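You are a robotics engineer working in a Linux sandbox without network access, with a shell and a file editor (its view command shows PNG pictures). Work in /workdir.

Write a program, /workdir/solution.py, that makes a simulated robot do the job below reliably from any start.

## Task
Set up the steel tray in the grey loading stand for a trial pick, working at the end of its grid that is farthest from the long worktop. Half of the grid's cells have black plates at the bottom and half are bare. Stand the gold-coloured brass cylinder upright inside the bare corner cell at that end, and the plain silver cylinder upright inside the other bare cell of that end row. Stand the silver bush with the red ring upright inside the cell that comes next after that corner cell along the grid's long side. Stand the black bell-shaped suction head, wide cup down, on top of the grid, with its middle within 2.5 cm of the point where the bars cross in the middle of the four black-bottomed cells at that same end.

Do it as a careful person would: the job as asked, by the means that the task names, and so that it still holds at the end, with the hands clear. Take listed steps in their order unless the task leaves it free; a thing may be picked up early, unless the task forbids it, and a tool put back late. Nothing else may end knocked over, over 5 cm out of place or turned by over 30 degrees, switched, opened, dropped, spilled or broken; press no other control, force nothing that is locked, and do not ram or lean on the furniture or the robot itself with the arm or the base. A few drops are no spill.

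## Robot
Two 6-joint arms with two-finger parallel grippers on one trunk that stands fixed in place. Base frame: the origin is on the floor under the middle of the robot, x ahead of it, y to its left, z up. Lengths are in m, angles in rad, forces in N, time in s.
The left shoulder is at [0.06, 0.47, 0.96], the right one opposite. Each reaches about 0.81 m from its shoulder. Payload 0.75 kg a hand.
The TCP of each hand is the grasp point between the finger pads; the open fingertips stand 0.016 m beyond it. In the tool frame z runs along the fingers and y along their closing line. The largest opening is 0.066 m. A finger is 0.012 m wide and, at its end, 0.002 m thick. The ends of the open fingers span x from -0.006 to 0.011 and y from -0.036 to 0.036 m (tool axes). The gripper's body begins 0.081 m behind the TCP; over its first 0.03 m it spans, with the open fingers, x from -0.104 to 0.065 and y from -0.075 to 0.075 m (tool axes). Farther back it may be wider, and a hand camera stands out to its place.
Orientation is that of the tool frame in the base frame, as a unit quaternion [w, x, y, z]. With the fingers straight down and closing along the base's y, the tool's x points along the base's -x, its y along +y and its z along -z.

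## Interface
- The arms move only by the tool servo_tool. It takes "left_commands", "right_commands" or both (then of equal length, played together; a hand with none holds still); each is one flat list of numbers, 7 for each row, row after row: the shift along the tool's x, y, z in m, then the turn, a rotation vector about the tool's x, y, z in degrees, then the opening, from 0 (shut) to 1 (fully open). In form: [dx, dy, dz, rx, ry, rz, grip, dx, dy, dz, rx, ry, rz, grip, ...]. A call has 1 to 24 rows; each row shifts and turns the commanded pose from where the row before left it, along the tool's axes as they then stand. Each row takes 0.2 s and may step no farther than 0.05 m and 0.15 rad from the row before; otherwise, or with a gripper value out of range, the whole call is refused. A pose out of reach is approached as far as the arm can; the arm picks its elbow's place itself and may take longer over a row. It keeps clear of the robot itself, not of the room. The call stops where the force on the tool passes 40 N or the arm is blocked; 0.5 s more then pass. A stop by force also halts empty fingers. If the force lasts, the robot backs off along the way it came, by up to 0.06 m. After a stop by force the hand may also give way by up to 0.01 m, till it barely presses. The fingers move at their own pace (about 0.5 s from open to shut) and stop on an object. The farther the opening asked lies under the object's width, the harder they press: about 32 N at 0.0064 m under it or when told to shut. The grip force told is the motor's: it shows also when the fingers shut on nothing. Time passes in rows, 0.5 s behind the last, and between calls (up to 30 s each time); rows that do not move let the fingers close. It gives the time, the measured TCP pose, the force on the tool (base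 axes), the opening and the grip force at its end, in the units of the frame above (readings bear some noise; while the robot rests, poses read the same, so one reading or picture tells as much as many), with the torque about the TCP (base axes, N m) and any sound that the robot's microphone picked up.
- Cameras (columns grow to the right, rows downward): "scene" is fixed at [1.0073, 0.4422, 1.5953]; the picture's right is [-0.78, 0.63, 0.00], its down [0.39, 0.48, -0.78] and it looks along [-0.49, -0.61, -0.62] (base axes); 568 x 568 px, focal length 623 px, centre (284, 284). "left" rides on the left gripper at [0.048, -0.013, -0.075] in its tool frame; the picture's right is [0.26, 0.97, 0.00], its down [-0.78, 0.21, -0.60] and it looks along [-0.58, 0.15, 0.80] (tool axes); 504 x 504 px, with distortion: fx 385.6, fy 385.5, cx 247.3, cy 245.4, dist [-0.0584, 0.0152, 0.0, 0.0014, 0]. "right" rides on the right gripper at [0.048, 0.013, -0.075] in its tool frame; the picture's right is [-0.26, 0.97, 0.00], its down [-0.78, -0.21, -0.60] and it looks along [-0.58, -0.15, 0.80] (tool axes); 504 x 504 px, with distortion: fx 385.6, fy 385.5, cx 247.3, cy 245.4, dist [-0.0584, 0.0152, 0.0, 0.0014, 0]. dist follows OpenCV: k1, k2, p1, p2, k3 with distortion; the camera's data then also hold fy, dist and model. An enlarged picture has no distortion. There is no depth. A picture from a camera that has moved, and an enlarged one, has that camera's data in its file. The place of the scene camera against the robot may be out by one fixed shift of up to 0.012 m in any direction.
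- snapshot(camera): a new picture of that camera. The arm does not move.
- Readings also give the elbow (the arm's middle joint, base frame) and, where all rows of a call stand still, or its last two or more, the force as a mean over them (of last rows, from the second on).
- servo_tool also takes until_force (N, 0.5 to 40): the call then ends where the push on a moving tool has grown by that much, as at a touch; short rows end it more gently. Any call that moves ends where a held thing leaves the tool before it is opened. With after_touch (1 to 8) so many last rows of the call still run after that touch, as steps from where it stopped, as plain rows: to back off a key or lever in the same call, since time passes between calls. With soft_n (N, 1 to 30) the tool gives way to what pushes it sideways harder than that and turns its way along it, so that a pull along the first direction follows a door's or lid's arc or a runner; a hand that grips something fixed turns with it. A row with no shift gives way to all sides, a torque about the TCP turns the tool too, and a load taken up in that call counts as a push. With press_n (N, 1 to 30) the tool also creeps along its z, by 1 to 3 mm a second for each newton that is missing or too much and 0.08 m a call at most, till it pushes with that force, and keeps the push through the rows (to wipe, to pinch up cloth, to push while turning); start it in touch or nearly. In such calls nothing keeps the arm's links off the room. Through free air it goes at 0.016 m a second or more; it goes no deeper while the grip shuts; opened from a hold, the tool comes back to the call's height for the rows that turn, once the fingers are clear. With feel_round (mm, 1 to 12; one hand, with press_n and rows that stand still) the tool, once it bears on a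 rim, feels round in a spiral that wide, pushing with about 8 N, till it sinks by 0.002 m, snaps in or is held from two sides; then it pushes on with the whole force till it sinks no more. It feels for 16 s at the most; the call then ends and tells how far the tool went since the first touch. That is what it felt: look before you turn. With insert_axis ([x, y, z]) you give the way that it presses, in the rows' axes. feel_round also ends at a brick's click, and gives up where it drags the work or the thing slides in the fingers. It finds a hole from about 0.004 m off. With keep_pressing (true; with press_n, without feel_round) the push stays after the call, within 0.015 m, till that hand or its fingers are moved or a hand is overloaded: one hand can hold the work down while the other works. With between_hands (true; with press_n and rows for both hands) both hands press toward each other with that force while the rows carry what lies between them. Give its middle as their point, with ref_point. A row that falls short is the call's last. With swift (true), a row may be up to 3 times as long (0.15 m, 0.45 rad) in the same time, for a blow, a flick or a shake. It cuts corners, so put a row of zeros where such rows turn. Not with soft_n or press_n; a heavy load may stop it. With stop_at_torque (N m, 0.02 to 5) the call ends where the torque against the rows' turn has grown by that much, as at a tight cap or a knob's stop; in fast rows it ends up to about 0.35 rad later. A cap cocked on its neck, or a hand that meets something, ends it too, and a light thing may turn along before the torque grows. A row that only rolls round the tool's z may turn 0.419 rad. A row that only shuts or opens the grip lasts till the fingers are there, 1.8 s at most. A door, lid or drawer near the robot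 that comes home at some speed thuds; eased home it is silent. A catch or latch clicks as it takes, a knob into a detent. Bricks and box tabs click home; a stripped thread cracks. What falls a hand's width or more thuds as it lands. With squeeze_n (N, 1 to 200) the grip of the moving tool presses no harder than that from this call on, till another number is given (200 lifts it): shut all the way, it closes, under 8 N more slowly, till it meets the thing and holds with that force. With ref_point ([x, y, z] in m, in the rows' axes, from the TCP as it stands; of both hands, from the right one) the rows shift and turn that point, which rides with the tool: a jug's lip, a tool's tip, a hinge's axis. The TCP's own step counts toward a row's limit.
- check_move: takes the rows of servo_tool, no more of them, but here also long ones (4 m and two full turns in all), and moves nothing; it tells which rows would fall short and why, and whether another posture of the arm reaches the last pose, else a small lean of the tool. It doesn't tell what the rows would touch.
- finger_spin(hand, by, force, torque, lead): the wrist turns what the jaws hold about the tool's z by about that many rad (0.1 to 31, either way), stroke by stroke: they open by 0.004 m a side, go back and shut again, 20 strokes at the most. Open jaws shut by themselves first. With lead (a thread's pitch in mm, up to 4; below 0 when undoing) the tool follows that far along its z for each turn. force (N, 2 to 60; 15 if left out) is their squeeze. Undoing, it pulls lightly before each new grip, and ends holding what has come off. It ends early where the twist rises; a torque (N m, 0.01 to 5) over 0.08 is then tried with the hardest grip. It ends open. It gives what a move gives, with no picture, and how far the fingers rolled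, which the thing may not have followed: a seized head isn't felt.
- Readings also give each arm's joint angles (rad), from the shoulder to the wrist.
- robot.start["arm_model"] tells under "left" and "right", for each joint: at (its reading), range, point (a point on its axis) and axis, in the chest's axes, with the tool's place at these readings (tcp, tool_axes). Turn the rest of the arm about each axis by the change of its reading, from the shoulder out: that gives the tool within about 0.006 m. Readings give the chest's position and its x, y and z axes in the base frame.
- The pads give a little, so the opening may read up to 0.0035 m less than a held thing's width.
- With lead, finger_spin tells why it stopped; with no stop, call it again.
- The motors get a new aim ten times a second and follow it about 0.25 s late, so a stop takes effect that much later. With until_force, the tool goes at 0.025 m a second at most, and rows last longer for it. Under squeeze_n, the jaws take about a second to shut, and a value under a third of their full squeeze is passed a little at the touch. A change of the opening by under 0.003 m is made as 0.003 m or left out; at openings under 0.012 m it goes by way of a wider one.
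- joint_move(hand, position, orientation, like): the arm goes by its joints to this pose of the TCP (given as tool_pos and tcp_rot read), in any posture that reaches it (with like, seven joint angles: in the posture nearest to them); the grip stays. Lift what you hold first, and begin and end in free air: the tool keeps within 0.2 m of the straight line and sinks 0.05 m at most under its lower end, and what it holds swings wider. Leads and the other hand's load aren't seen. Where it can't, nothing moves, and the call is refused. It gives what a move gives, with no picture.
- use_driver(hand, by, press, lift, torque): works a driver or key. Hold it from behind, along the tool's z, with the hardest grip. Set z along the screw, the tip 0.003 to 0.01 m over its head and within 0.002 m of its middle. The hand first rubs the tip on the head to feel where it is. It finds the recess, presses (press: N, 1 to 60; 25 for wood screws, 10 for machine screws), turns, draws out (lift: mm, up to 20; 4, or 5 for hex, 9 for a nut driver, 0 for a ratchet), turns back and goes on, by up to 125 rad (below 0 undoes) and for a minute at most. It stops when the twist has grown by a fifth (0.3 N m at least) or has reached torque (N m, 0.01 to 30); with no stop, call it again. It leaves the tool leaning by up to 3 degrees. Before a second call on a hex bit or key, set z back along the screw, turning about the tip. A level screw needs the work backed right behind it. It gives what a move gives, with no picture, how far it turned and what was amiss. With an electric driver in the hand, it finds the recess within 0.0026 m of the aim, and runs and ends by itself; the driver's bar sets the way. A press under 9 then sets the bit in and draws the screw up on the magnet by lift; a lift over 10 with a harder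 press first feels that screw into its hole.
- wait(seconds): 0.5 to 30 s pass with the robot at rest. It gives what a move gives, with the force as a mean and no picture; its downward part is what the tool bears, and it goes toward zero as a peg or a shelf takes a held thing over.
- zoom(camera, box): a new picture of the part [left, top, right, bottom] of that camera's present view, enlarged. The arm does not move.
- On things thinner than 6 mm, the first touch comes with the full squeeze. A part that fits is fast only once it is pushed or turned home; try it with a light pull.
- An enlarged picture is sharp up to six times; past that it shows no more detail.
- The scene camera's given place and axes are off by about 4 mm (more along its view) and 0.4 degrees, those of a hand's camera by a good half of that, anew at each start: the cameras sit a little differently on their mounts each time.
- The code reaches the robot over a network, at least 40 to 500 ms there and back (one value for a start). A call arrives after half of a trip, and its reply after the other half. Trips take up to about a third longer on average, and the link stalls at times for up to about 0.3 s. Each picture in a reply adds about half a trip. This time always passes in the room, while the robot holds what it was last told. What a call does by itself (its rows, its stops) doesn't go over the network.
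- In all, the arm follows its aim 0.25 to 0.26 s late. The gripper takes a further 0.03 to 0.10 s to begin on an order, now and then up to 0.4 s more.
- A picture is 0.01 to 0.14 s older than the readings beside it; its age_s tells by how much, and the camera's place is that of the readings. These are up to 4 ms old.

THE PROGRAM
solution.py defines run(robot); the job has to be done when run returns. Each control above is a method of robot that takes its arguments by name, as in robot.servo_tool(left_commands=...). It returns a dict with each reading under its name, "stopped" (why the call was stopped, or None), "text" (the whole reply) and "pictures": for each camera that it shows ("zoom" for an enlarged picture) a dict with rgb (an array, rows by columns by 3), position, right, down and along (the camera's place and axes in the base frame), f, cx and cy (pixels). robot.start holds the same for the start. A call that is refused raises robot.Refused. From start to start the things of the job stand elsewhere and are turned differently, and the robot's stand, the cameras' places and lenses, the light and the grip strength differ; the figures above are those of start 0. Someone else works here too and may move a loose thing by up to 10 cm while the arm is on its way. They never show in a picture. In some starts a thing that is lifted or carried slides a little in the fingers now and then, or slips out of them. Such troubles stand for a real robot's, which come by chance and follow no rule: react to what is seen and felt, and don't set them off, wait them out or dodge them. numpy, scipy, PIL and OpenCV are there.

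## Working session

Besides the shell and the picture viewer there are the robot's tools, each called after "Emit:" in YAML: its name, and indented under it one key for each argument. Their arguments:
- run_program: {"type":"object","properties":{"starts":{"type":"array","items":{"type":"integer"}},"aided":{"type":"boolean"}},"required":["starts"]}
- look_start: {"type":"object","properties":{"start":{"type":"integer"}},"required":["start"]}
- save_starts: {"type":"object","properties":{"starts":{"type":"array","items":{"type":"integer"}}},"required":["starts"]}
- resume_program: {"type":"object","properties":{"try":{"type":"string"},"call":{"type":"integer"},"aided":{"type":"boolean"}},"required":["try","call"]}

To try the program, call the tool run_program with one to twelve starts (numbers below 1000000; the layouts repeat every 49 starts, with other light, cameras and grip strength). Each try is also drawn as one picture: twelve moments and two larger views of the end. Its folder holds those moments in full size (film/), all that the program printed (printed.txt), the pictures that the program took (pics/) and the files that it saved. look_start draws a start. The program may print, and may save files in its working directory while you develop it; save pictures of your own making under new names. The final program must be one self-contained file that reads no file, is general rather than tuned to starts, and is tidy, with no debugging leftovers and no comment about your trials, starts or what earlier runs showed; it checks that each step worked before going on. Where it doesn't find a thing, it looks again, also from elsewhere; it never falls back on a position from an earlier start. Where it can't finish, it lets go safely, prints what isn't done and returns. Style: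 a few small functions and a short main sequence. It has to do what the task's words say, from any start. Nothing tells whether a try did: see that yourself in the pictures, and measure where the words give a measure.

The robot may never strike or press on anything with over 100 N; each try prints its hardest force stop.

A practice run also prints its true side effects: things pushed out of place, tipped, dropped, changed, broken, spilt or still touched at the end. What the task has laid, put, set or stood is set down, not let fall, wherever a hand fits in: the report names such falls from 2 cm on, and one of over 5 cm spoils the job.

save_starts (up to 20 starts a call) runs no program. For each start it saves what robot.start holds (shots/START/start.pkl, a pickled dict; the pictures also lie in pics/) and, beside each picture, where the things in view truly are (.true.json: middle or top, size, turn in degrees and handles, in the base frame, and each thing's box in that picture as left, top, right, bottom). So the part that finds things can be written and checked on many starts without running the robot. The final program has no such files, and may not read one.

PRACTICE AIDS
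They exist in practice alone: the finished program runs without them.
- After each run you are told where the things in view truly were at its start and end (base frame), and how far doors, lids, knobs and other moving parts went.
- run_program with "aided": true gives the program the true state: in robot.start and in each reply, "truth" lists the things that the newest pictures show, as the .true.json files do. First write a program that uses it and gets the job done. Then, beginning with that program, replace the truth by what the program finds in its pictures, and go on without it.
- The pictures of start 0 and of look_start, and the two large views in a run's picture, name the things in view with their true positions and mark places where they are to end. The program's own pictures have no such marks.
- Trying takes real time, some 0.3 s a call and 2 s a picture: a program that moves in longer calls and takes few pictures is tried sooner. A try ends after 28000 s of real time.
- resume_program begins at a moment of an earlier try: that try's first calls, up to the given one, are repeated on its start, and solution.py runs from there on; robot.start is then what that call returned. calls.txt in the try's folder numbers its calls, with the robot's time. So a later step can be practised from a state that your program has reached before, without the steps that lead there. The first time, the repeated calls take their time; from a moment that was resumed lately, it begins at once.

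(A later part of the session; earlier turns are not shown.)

```bash
cd /workdir; cat dev/prog.py | sed -n 1,560p
```

```text
"""Sets up the steel tray for a trial pick: three parts into cells of its grid, the suction head on top of it.

Things are found by fitting the edges of their known shapes to the pictures. The scene camera tells roughly where they
are; the hand's camera then measures them, and the grid, against the fingers. A part that cannot go straight to its
place, because it has fallen over or stands too far out, is first stood up on the rim of the stand.
"""
import itertools
from collections import Counter, defaultdict, namedtuple

import cv2
import numpy as np
from scipy.spatial.transform import Rotation

UP = np.array([0.0, 0.0, 1.0])

# Heights in the loading stand: its rim, the guide bars, the grid's top, the deck round the grid, the cells' floor.
RIM_Z, BAR_Z, GRID_Z, DECK_Z, FLOOR_Z = 0.860, 0.845, 0.840, 0.830, 0.795
PLATE_Z = 0.803

# The grid's frame lies in the middle of its top, with x along its long side and y toward the black half. The robot
# works from the stand's free end, so x points to the long worktop and the end to be set up is the one at -x.
PITCH, CELL = np.array([0.0665, 0.0655]), 0.058
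FRAME = (0.0, -0.002), (0.224, 0.145)

# In that frame: the inner edges of the rim and the guide bars, and places by which a route passes the open corners.
RIM_X, RIM_Y, BAR_Y = -0.33, 0.22, 0.20
GATES = ((-0.38, 0.04), (-0.38, 0.27), (-0.2, 0.265), (-0.125, 0.262), (-0.133, 0.15), (-0.07, 0.2))

# The gripper, in the tool's frame: the middle of the pads, a finger's outline, the body as boxes (with a margin), and
# the side from which it comes to a part so that its camera sees that part.
FULL_OPENING = 0.066
PAD = np.array([0.0045, 0.0, 0.005])
FINGER = np.array([[0.016, 0.013, -0.015], [0.009, 0.001, 0.016], [0.0002, 0.0, 0.016], [-0.0122, 0.0, -0.045]])
BODY = (((-0.042, -0.085, -0.11), (0.042, 0.085, -0.071)), ((0.055, -0.03, -0.11), (0.073, 0.03, -0.073)),
        ((-0.115, -0.035, -0.16), (-0.055, 0.035, -0.09)), ((-0.05, -0.05, -0.24), (0.05, 0.05, -0.15)))
BACK = np.array([0.4, 0.0, -1.35])

# The arm. With its wrist farther than STRETCH from the shoulder, the joints' friction reads as a force that stops it.
ARM_LENGTH, STRETCH, WRIST_TO_TCP, EASY_TILT = 0.606, 0.56, 0.2, np.radians(22)

# profile and rings are (radius, height) pairs: the part's wall, and the circles that show on it. grip is where the
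# pads take it. colour tells whether it is gold, red-ringed, light and black; match is the least at which a search
# takes a thing for this part. goal is in cells of the grid.
Part = namedtuple("Part", "name side profile rings grip colour match goal goal_z")
MIDDLE, ANY = UP * 0.03, np.nan
CYLINDER = ((0.0175, 0.0), (0.0175, 0.0595))
BUSH = ((0.0173, 0.0), (0.0173, 0.034), (0.0127, 0.038), (0.0127, 0.0565))
BUSH_RINGS = ((0.005, 0.0), *BUSH[:2], (0.0127, 0.043), (0.0127, 0.048), (0.0127, 0.0565), (0.005, 0.057))
BELL = ((0.028, 0.0), (0.028, 0.003), (0.0262, 0.009), (0.0222, 0.015), (0.018, 0.022), (0.015, 0.030),
        (0.0135, 0.038), (0.0135, 0.0475), (0.0283, 0.0476), (0.0283, 0.058))
BELL_RINGS = ((0.0245, -0.001), (0.028, 0.002), (0.0283, 0.0477), (0.0283, 0.058), (0.0062, 0.0635))
PARTS = (
    Part("brass cylinder", "right", CYLINDER, CYLINDER, 0.050, (1, ANY, ANY, ANY), 0.45, (-2.5, -1.5), FLOOR_Z),
    Part("silver cylinder", "right", CYLINDER, CYLINDER, 0.050, (0, 0, 1, ANY), 0.46, (-2.5, -0.5), FLOOR_Z),
    Part("red-ringed bush", "right", BUSH, BUSH_RINGS, 0.0515, (ANY, 1, ANY, ANY), 0.28, (-1.5, -1.5), FLOOR_Z),
    Part("suction head", "left", BELL, BELL_RINGS, 0.049, (ANY, ANY, ANY, 1), 0.36, (-2.0, 1.0), GRID_Z),
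)

# A fit counts from MATCH on. A cost from IMPOSSIBLE on rules a posture out. TRIES is how often a part is gone for.
MATCH, IMPOSSIBLE, TRIES = 0.35, 100, 12


class Trouble(Exception):
    """A step did not work out."""


# ---------------------------------------------------------------- geometry

def turn(rotation_vector):
    return Rotation.from_rotvec(rotation_vector).as_matrix()


def spin_between(R, S):
    return Rotation.from_matrix(R.T @ S).as_rotvec()


def unit(v):
    return v / (np.linalg.norm(v, axis=-1, keepdims=True) + 1e-12)


def level(v):
    return v * [1, 1, 0]


def lattice(*ranges):
    return np.array(np.meshgrid(*ranges, indexing="ij")).reshape(len(ranges), -1).T


def align(a, b):
    """The smallest turn that takes direction a to b."""
    return turn(unit(np.cross(a, b) + [1e-9, 0, 0]) * np.arccos(np.clip(a @ b, -1, 1)))


def tool_axes(heading, tilt):
    """The tool's axes with the fingers down, then tilted toward that heading with the hand's camera underneath."""
    return Rotation.from_euler("ZY", np.stack(np.broadcast_arrays(heading, np.pi - tilt), -1)).as_matrix()


class Pose(namedtuple("Pose", "p R")):
    """A place and its axes; `a @ b` chains two of them, and calling one carries points out of its frame."""

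    def __call__(self, points):
        return points @ self.R.T + self.p

    def __matmul__(self, other):
        return Pose(self(other.p), self.R @ other.R)

    def inverse(self):
        return Pose(-self.p @ self.R, self.R.T)

    @property
    def axis(self):
        return self.R[:, 2]


def upright(p):
    return Pose(np.array(p, float), np.eye(3))


def posed(middle, axis):
    """The pose of a part, whose origin is its foot, from its middle and its axis."""
    return Pose(middle - MIDDLE[2] * axis, align(UP, axis))


def camera_pose(picture):
    axes = np.array([picture[k] for k in ("right", "down", "along")]).T
    return Pose(np.array(picture["position"], float), Rotation.from_matrix(axes).as_matrix())


# ---------------------------------------------------------------- pictures

class View:
    """A picture with its edges, taken by a camera at a known pose."""

    def __init__(self, picture, camera):
        self.picture, self.camera = picture, camera
        self.rgb = cv2.GaussianBlur(picture["rgb"].astype(np.float32), (0, 0), 0.8)
        self.size = np.array(self.rgb.shape[1::-1])
        tone = 16 * np.sqrt(self.rgb + 8)
        gx, gy = (cv2.Sobel(tone, cv2.CV_32F, *order) / 8 for order in ((1, 0), (0, 1)))
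        xx, yy, xy = (gx * gx).mean(2), (gy * gy).mean(2), (gx * gy).mean(2)
        self.strength = np.sqrt(np.hypot(xx - yy, 2 * xy))
        self.angle = 0.5 * np.arctan2(2 * xy, xx - yy)
        v, u = np.indices(self.angle.shape, np.float32)
        beside = [cv2.remap(self.strength, u + k * np.cos(self.angle), v + k * np.sin(self.angle), cv2.INTER_LINEAR)
                  for k in (-1, 1)]
        crest = (self.strength >= np.maximum(*beside)) * np.clip((self.strength - 0.8) / 3, 0, 1)
        self.crests = {0: np.stack([crest * np.cos(self.angle - k * np.pi / 12) ** 16 for k in range(12)])}

    def project(self, points):
        c = self.picture
        local = self.camera.inverse()(points)
        depth = np.maximum(local[..., 2], 0.01)
        x, y = local[..., 0] / depth, local[..., 1] / depth
        if c.get("dist") is not None:
            k1, k2, p1, p2 = c["dist"][:4]
            r2 = x * x + y * y
            gain = 1 + r2 * (k1 + k2 * r2)
            x, y = x * gain + 2 * p1 * x * y + p2 * (r2 + 2 * x * x), y * gain + 2 * p2 * x * y + p1 * (r2 + 2 * y * y)
        return np.stack([c["f"] * x + c["cx"] - 0.5, c.get("fy", c["f"]) * y + c["cy"] - 0.5], -1)

    def inside(self, uv):
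        return ((uv > 1) & (uv < self.size - 2)).all(-1)

    def pixel(self, uv):
        ij = np.clip(np.rint(uv), 0, self.size - 1).astype(np.intp)
        return ij[..., 1], ij[..., 0]

    def trace(self, points, tangents):
        """Where edge points fall in the picture, and the edges' normals there."""
        uv = self.project(points)
        return uv, unit(self.project(points + 1e-4 * tangents) - uv)[..., ::-1] * [-1, 1]

    def support(self, uv, normal, slack):
        """How clearly (0 to 1) the picture has an edge with that normal within `slack` pixels of each point."""
        if slack not in self.crests:
            spread = self.crests[0]
            for r in {int(np.ceil(share * slack)) for share in (0.4, 0.7, 1.0)}:
                disc = cv2.getStructuringElement(cv2.MORPH_ELLIPSE, (2 * r + 1, 2 * r + 1))
                grown = np.stack([cv2.dilate(layer, disc) for layer in self.crests[0]])
                spread = np.maximum(spread, grown * (1 - 0.5 * (r / (slack + 1)) ** 2))
            self.crests[slack] = spread
        layer = np.rint(np.arctan2(normal[..., 1], normal[..., 0]) * 12 / np.pi).astype(np.intp) % 12
        return self.crests[slack][(layer, *self.pixel(uv))] * self.inside(uv)

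    def nearest_edges(self, uv, normal, reach):
        """For each point, how far along its normal the likeliest edge lies, and how much that edge counts."""
        steps = np.arange(-reach, reach + 0.1, 0.5)
        probe = (uv[:, None] + steps[:, None] * normal[:, None]).astype(np.float32)
        power = cv2.remap(self.strength, probe[..., 0], probe[..., 1], cv2.INTER_CUBIC).clip(0)
        peak = (power > 1) & (power >= np.roll(power, 1, 1)) & (power > np.roll(power, -1, 1))
        peak[:, [0, -1]] = False
        aligned = np.cos(self.angle[self.pixel(probe)] - np.arctan2(normal[:, 1:], normal[:, :1])) ** 16
        merit = peak * self.inside(probe) * aligned * power / (power + 3) * np.exp(-0.5 * (steps / reach) ** 2)
        return steps[merit.argmax(1)], merit.max(1)


# ---------------------------------------------------------------- shapes

def radius_at(part, height):
    radii, heights = np.transpose(part.profile)
    return np.interp(height, heights, radii, 0, 0)


def part_solid(part, spacing):
    points = lattice(*[np.arange(-0.03, 0.031, spacing)] * 2, np.arange(0, 0.06, spacing))
    return points[np.hypot(points[:, 0], points[:, 1]) < radius_at(part, points[:, 2])]


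def loose(width):
    """The opening that frees a part held at that width. Fingers on the bush's neck must clear its body as well."""
    return max(width, 2 * BUSH[0][0]) + 0.009


def gripper_solid(width):
    depth, across, outer, side = lattice(np.geomspace(0.012, 0.1, 9) - 0.012, (-1, 1), (0, 1), (-1, 1)).T
    fingers = np.c_[PAD[0] + across * (0.005 + 0.22 * depth), side * (width / 2 + outer * (0.003 + 0.3 * depth)),
                    0.017 - depth]
    boxes = [lattice(*[np.linspace(a, b, int((b - a) / 0.03) + 2) for a, b in zip(*box)]) for box in BODY]
    return np.vstack([fingers, *boxes])


def part_edges(part, eye, spacing=0.002):
    """The edges of a part that can be seen from `eye`, as points and tangents, all in the part's frame."""
    bearing, edges = np.arctan2(eye[1], eye[0]), []
    for r, z in part.rings:
        a = bearing + np.linspace(0, 2 * np.pi, int(2 * np.pi * r / spacing), endpoint=False)
        edges.append(np.c_[r * np.cos(a), r * np.sin(a), z + 0 * a, -np.sin(a), np.cos(a), 0 * a])
    for (r0, z0), (r1, z1) in zip(part.profile, part.profile[1:]):
        slope = (r1 - r0) / (z1 - z0)
        grazing = (r0 + slope * (eye[2] - z0)) / np.hypot(*eye[:2])
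        z = np.arange(z0 + spacing / 2, z1, spacing)
        for a in bearing + np.arccos(grazing) * np.array([-1, 1]) if abs(grazing) < 1 else ():
            spoke = np.array([np.cos(a), np.sin(a)])
            edges.append(np.c_[np.outer(r0 + slope * (z - z0), spoke), z, np.tile([*slope * spoke, 1], (len(z), 1))])
    points, tangents = np.hsplit(np.vstack(edges), 2)
    rays = points[:, None] + unit(eye - points)[:, None] * np.arange(0.002, 0.08, 0.002)[:, None]
    hidden = np.hypot(rays[..., 0], rays[..., 1]) < radius_at(part, rays[..., 2]) - 0.0004
    return points[~hidden.any(1)], tangents[~hidden.any(1)]


def finger_corners(width):
    return [(FINGER + [0, width / 2, 0]) * [1, side, 1] for side in (-1, 1)]


def finger_edges(width):
    edges = [np.c_[np.linspace(a, b, 20)[1:-1], np.tile(unit(b - a), (18, 1))]
             for corners in finger_corners(width) for a, b in zip(corners, corners[1:])]
    return np.hsplit(np.vstack(edges), 2)


def grid_edges(view, grid, covers=()):
    """The edges of the grid's top, evenly spread over the picture, but not in glare or behind the `covers`."""
    boxes = [(PITCH * cell, np.full(2, CELL / 2)) for cell in lattice(np.arange(-2.5, 3), np.arange(-1.5, 2))]
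    edges = []
    for (middle, half), side, axis in itertools.product([*boxes, FRAME], (-1, 1), (0, 1)):
        along = np.arange(-half[axis], half[axis], 0.001)
        edge = np.tile([*middle, 0, 1 - axis, axis, 0], (len(along), 1))
        edge[:, axis] += along
        edge[:, 1 - axis] += side * half[1 - axis]
        edges.append(edge)
    points, tangents = np.hsplit(np.vstack(edges), 2)
    covered = cv2.erode((view.rgb.min(2) > 245).astype(np.uint8), np.ones((9, 9)))
    for polygon in covers:
        cv2.fillConvexPoly(covered, cv2.convexHull(view.project(polygon).clip(-4000, 4000).astype(np.int32)), 1)
    uv = view.project(grid(points))
    length = np.linalg.norm(view.project(grid(points + 0.001 * tangents)) - uv, axis=1)
    run = np.cumsum(length * view.inside(uv) * (covered[view.pixel(uv)] == 0))
    kept = np.diff(run // 7, prepend=0) > 0
    return points[kept], tangents[kept]


class Terrain:
    """How high the stand, and the given parts on it, rise at each place."""
    STEP, SIZE = 0.002, 600

    def __init__(self, grid, poses):
        self.grid = grid
        xy = (np.moveaxis(np.indices((self.SIZE, self.SIZE)), 0, -1) - self.SIZE // 2) * self.STEP
        rim = (xy[..., 0] < RIM_X) | (np.abs(xy[..., 1]) > RIM_Y)
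        cell = ((np.abs(xy % PITCH - PITCH / 2) < CELL / 2) & (np.abs(xy) < [3, 2] * PITCH)).all(-1)
        frame = (np.abs(xy - FRAME[0]) < FRAME[1]).all(-1)
        self.map = np.select([rim, np.abs(xy[..., 1]) > BAR_Y, cell, frame], [RIM_Z, BAR_Z, FLOOR_Z, GRID_Z], DECK_Z)
        for part, pose in poses.items():
            points = pose(part_solid(part, 0.0015))
            np.maximum.at(self.map, self.index(points), points[:, 2])
        self.halo = cv2.dilate(self.map * (self.map > RIM_Z + 0.01), np.ones((15, 15))) + 0.018

    def index(self, points):
        ij = np.rint(self.grid.inverse()(points) / self.STEP).astype(np.intp) + self.SIZE // 2
        return ij[..., 0].clip(0, self.SIZE - 1), ij[..., 1].clip(0, self.SIZE - 1)

    def height(self, points, margin=0.0):
        """The greatest height within the margin round each point."""
        around = unit(lattice((-1, 0, 1), (-1, 0, 1), [0])) * margin if margin else [0]
        return np.max([self.map[self.index(points + d)] for d in around], 0)

    def gap(self, solid, margin=0.0):
        return (solid[..., 2] - self.height(solid, margin)).min(-1)

    def crowding(self, solid):
        """How deep the solid comes into a margin round the parts that rise above the rim."""
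        return np.maximum(self.halo[self.index(solid)] - solid[..., 2], 0).max(-1)


# ---------------------------------------------------------------- fitting shapes to a picture

def nudged(pose, change, pivot):
    R = turn(change[3:])
    return Pose(pivot + R @ (pose.p - pivot) + change[:3], R @ pose.R)


def polish(view, edges, guess, doubt, pivot, change):
    """Robust least squares: improves a change (shift, turn) of the guess, and tells how well the edges then match."""
    points, tangents = edges
    for reach in (8, 5, 3, 2, 2):
        pose = nudged(guess, change, pivot)
        uv, normal = view.trace(pose(points), tangents @ pose.R.T)
        offset, merit = view.nearest_edges(uv, normal, reach)
        slopes = np.array([((view.project(nudged(guess, change + d, pivot)(points)) - uv) * normal).sum(1)
                           for d in 1e-4 * np.eye(6)]) / 1e-4
        step = np.zeros(6)
        for _ in range(5):
            weighted = slopes * merit / (4 + 4 * ((offset - step @ slopes) / (0.3 * reach + 0.2)) ** 2)
            step = np.linalg.solve(weighted @ slopes.T + np.diag(doubt ** -2), weighted @ offset - change / doubt ** 2)
        change = change + step
    pose = nudged(guess, change, pivot)
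    return change, view.support(*view.trace(pose(points), tangents @ pose.R.T), 1).mean()


def fit(view, edges, guess, doubt, pivot, tries=6000):
    """The pose near `guess` at which the edges match the picture best, and that match (0 to 1).

    doubt tells how far the guess may be off: along the three axes, and about them through `pivot`.
    """
    points, tangents = edges
    if len(points) < 20:
        return guess, 0.0
    rng, doubt = np.random.default_rng(tries), np.array(doubt) + 1e-7
    few = rng.permutation(len(points))[:100]
    arms = guess(points[few]) - pivot
    normal = view.trace(arms + pivot, tangents[few] @ guess.R.T)[1]

    def merit(changes, slack):
        moved = arms @ turn(changes[:, 3:]).transpose(0, 2, 1) + pivot + changes[:, None, :3]
        return view.support(view.project(moved), normal, slack).mean(1) - 0.003 * ((changes / doubt) ** 2).sum(1)

    changes = rng.normal(size=(tries, 6)) * doubt
    for slack, keep in ((10, 200), (6, 100), (4, 50), (3, 6)):
        merits = np.concatenate([merit(batch, slack) for batch in np.array_split(changes, len(changes) // 2000 + 1)])
        best = changes[np.argsort(-merits)[:keep]]
        changes = np.repeat(best, tries // 2 // keep, 0)
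        changes = np.vstack([best, changes + rng.normal(size=changes.shape) * doubt * 0.025 * slack])
    change, match = max((polish(view, edges, guess, doubt, pivot, c) for c in best), key=lambda result: result[1])
    return nudged(guess, change, pivot), match


def fit_part(view, part, pose, doubt):
    """The part's pose near the given one, which may be off by `doubt` (m), and how well its edges match there."""
    doubt = np.r_[np.broadcast_to(doubt, 3), [8 * np.max(doubt)] * 3]
    for share, tries in ((1.0, 6000), (0.5, 600), (0.3, 300)):
        points, tangents = part_edges(part, pose.inverse()(view.camera.p))
        shown = view.inside(view.project(pose(points))) & (pose(points)[:, 2] > GRID_Z - 0.02)
        pose, match = fit(view, (points[shown], tangents[shown]), pose, share * doubt, pose(UP * 0.04), tries)
    return pose, match


def colour_match(view, part, pose, shifts=np.zeros((1, 3))):
    """How well (0 to 1) the colours agree with the part's, if it were at that pose plus each of the shifts."""
    eye = pose.inverse()(view.camera.p)
    a = np.arctan2(eye[1], eye[0]) + np.linspace(-0.9, 0.9, 5)

    def colours(*rings):
        points = np.vstack([np.c_[r * np.cos(a), r * np.sin(a), z + 0 * a] for r, z in rings])
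        return np.moveaxis(view.rgb[view.pixel(view.project(pose(points) + shifts[:, None]))], -1, 0)

    wall = colours(*[(radius_at(part, z), z) for z in (0.026, 0.040, 0.047, 0.054)])
    r, g, b = wall[..., 5:]
    gold = ((np.minimum(r, g) - b) / (g + b + 20)).mean(1)
    r, g, b = colours((0.0127, 0.0455))
    red = ((r - g - 1.5 * np.maximum(g - b, 0)) / (r + g + 20)).mean(1)
    light = np.maximum(np.median(colours((0.011, 0.058)).max(0), 1), 1.6 * np.median(wall.max(0), 1))
    darkest = np.percentile(wall.max(0), 25, axis=1)
    seen = np.clip([(gold - 0.08) / 0.12, (red - 0.06) / 0.12, (light - 100) / 50, (95 - darkest) / 30], 0, 1)
    return np.nanprod(1 - np.abs(seen.T - part.colour), axis=1)


Sighting = namedtuple("Sighting", "sure pose")


def recognise(view, part, guess, doubt):
    """Like fit_part, but the colours count as well."""
    pose, match = fit_part(view, part, guess, doubt)
    LOG('recognise', part.name, pose(MIDDLE), pose.axis.round(2), match, colour_match(view, part, pose)[0])
    return Sighting(match * colour_match(view, part, pose)[0], pose)


def surest(sightings):
    return max(sightings, key=lambda sighting: sighting.sure, default=Sighting(0.0, None))


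def spot(view, part, middles, axes=UP[None]):
    """The few poses, out of these middles and axes, at which the picture looks most as if the part were there."""
    slack = int(np.ceil(0.0013 * view.picture["f"] / np.linalg.norm(middles.mean(0) - view.camera.p) - 0.3))
    merit = np.zeros((len(middles), len(axes)))
    tiles = np.unique((middles - middles.min(0)) // 0.12, axis=0, return_inverse=True)[1].ravel()
    for tile, k in itertools.product(range(tiles.max() + 1), range(len(axes))):
        pose = posed(middles[tiles == tile].mean(0), axes[k])
        shifts = middles[tiles == tile] - pose(MIDDLE)
        points, tangents = part_edges(part, pose.inverse()(view.camera.p), 0.004)
        normal = view.trace(pose(points), tangents @ pose.R.T)[1]
        shape = view.support(view.project(pose(points) + shifts[:, None]), normal, slack).mean(1)
        merit[tiles == tile, k] = shape * (0.3 + 0.7 * colour_match(view, part, pose, shifts))
    enough = 0.6 * merit.max()
    for _ in range(4):
        i, k = np.unravel_index(merit.argmax(), merit.shape)
        if merit[i, k] >= enough:
            yield posed(middles[i], axes[k])
        merit[np.ix_(np.linalg.norm(middles - middles[i], axis=1) < 0.025, axes @ axes[k] > 0.85)] = 0


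def shows_its_button(view, pose):
    """The suction head's two ends look alike, but for the bright button: is that seen where this pose has it?"""
    eye = pose.inverse()(view.camera.p)
    end = lattice((-0.002, 0.002), (-0.002, 0.002), [0.0635 if eye[2] > 0 else 0])
    return (view.rgb[view.pixel(view.project(pose(end)))].max() > 90) == (eye[2] > 0)


def recognise_fallen(view, part, near):
    """Finds the part near that point, whichever way it lies."""
    z = np.linspace(1, -1, 500)[:275 if part.profile == CYLINDER else None]
    bearing = np.arange(len(z)) * np.pi * (3 - np.sqrt(5))
    axes = np.c_[np.sqrt(1 - z * z) * np.cos(bearing), np.sqrt(1 - z * z) * np.sin(bearing), z]
    middles = near + lattice(*[np.arange(-0.026, 0.027, 0.002)] * 2, [0]) @ view.camera.R.T
    found = [recognise(view, part, guess, 0.008) for guess in spot(view, part, middles, axes)]
    found += [recognise(view, part, sighting.pose, 0.012) for sighting in found]
    return surest(sighting for sighting in found if part.profile != BELL or shows_its_button(view, sighting.pose))


# ---------------------------------------------------------------- the scene camera

class Scene:
    """The fixed camera. It finds the grid first, which also tells how far its own height is off."""

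    def __init__(self, robot):
        self.robot, self.shift = robot, np.zeros(3)
        self.refresh()
        self.grid = self.find_grid()
        self.stand, self.before = Terrain(self.grid, {}), self.whole
        self.poses, self.misses = {}, defaultdict(list)

    def view(self, picture):
        return View(picture, upright(self.shift) @ camera_pose(picture))

    def refresh(self):
        self.whole = self.view(self.robot.snapshot(camera="scene")["pictures"]["scene"])

    def zoom(self, point, radius):
        size = self.whole.size[0]
        half = radius * self.whole.picture["f"] / np.linalg.norm(point - self.whole.camera.p)
        half = int(np.clip(half, size / 12, size / 2))
        u, v = np.clip(self.whole.project(point), half, size - half).astype(int).tolist()
        reply = self.robot.zoom(camera="scene", box=[u - half, v - half, u + half, v + half])
        return self.view(reply["pictures"]["zoom"])

    def likeliest_tray(self, places, R):
        """The place at which black plates show best under one half of a bright grid, and how well (-1 to 1)."""
        view = self.whole
        darkest = cv2.blur(cv2.erode(np.log(view.rgb.max(2) + 10), np.ones((7, 7))), (5, 5))
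        top = lattice(np.arange(-0.24, 0.25, 0.02), np.arange(-0.16, 0.17, 0.02), [0])
        eye = ((view.camera.p - places) @ R)[:, None]
        bottom = (top + (top - eye) * (GRID_Z - PLATE_Z) / eye[..., 2:])[..., :2]
        black = (np.abs(top[:, :2]) < [3, 2] * PITCH - 0.004).all(-1)
        black = black & (np.abs(bottom - [0, 1] * PITCH) < [3, 1] * PITCH).all(-1)
        uv = view.project(places[:, None] + top @ R.T)
        shown = view.inside(uv)
        a, b = (unit(shown * (q - (q * shown).sum(1, keepdims=True) / (shown.sum(1, keepdims=True) + 1e-6)))
                for q in (-darkest[view.pixel(uv)], black))
        likeness = (a * b).sum(1) * (shown.mean(1) > 0.6)
        return likeness.max(), Pose(places[likeness.argmax()], R)

    def find_grid(self):
        places = lattice(np.arange(0.4, 1.0, 0.012), np.arange(-0.4, 0.4, 0.012), [GRID_Z])
        neighbours = lattice([-1, 0, 1], [-1, 0, 1], [0]) * [*PITCH, 0]
        for radius in (0.2, 0.16, 0.25):
            turns = turn(np.outer(np.radians(np.arange(-20, 21, 5)), UP))
            grid = max((self.likeliest_tray(places, R) for R in turns), key=lambda found: found[0])[1]
            view = self.zoom(grid(np.array([-0.06, 0, 0])), radius)
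            grid, match = fit(view, grid_edges(view, grid), grid, [0.015, 0.015, 0.004, 0, 0, 0.05], grid.p, 20000)
            grid = self.likeliest_tray(grid(neighbours), grid.R)[1]
            LOG('scene grid', grid.p, match)
            self.shift += UP * (GRID_Z - grid.p[2]) * (match > MATCH)
            self.refresh()
            if match > MATCH:
                return Pose(level(grid.p) + UP * GRID_Z, grid.R)
        raise Trouble("the grid was not found")

    def places(self, step):
        """Where the middle of a part can be on the stand."""
        places = self.grid(lattice(np.arange(-0.45, 0.25, step), np.arange(-0.34, 0.34, step), [0]))
        return level(places) + np.outer(self.stand.height(places), UP) + MIDDLE

    def rim_places(self):
        places = self.places(0.002)
        return places[places[:, 2] > RIM_Z + 0.01] * [1, 1, 0] + UP * RIM_Z + MIDDLE

    def inspect(self, part, guess):
        return recognise(self.zoom(guess(MIDDLE), 0.07), part, guess, (0.005, 0.005, 0))

    def where_it_was(self, part):
        return [self.inspect(part, self.poses[part])] if part in self.poses else []

    def on_the_rim(self, part):
        return [self.inspect(part, guess) for guess in spot(self.whole, part, self.rim_places())]

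    def where_it_changed(self, part):
        change = np.abs(np.sqrt(self.whole.rgb + 8) - np.sqrt(self.before.rgb + 8)).max(2)
        places = self.places(0.005)
        uv = self.whole.project(places)
        merit = cv2.GaussianBlur(np.clip(change - 0.3, 0, 1), (0, 0), 8)[self.whole.pixel(uv)] * self.whole.inside(uv)
        for _ in range(8):
            near = places[merit.argmax()]
            if merit.max() > 0.4:
                LOG('change', near, merit.max())
                yield recognise_fallen(self.zoom(near, 0.07), part, near)
            merit[np.linalg.norm((places - near) * [1, 1, 2], axis=1) < 0.05] = 0

    def toppled_there(self, part):
        for near in [self.poses[part](MIDDLE)] if part in self.poses else []:
            yield recognise_fallen(self.zoom(near, 0.07), part, near)

    def find(self, part, searches):
        """Tries these searches till one is sure of the part; notes its pose, and tells whether it was found."""
        best = surest([])
        for search in searches:
            if best.sure < part.match + 0.08:
                best = surest([best, *(self.weighed(part, *seen) for seen in search(part) if seen.pose)])
        if best.sure > part.match:
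            self.poses[part] = self.right_way_up(part, best.pose)
        return best.sure > part.match

    def weighed(self, part, sure, pose):
        """A sighting counts less inside the stand, and not at all in another part or where two picks have missed."""
        def near(other):
            return np.linalg.norm(other(MIDDLE) - pose(MIDDLE)) < 0.027

        solid = pose(part_solid(part, 0.005))
        buried = (solid[:, 2] < self.stand.height(solid) - 0.008).mean()
        taken = any(near(there) for other, there in self.poses.items() if other is not part)
        misses = sum(near(there) and abs(there.axis @ pose.axis) > 0.9 for there in self.misses[part])
        return Sighting(sure * (1 - 2 * buried) * (not taken and misses < 2), pose)

    def right_way_up(self, part, pose):
        """A cylinder's ends look alike. Its top is the end that was so before, or the one that toppled forward."""
        before = self.poses.get(part, pose)
        top = 4 * level(before.axis) + UP + 0.4 * unit(level(self.goal(part).p - before.p))
        return posed(pose(MIDDLE), -pose.axis) if part.profile == CYLINDER and pose.axis @ top < 0 else pose

    def terrain(self, without):
        return Terrain(self.grid, {part: pose for part, pose in self.poses.items() if part is not without})
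```

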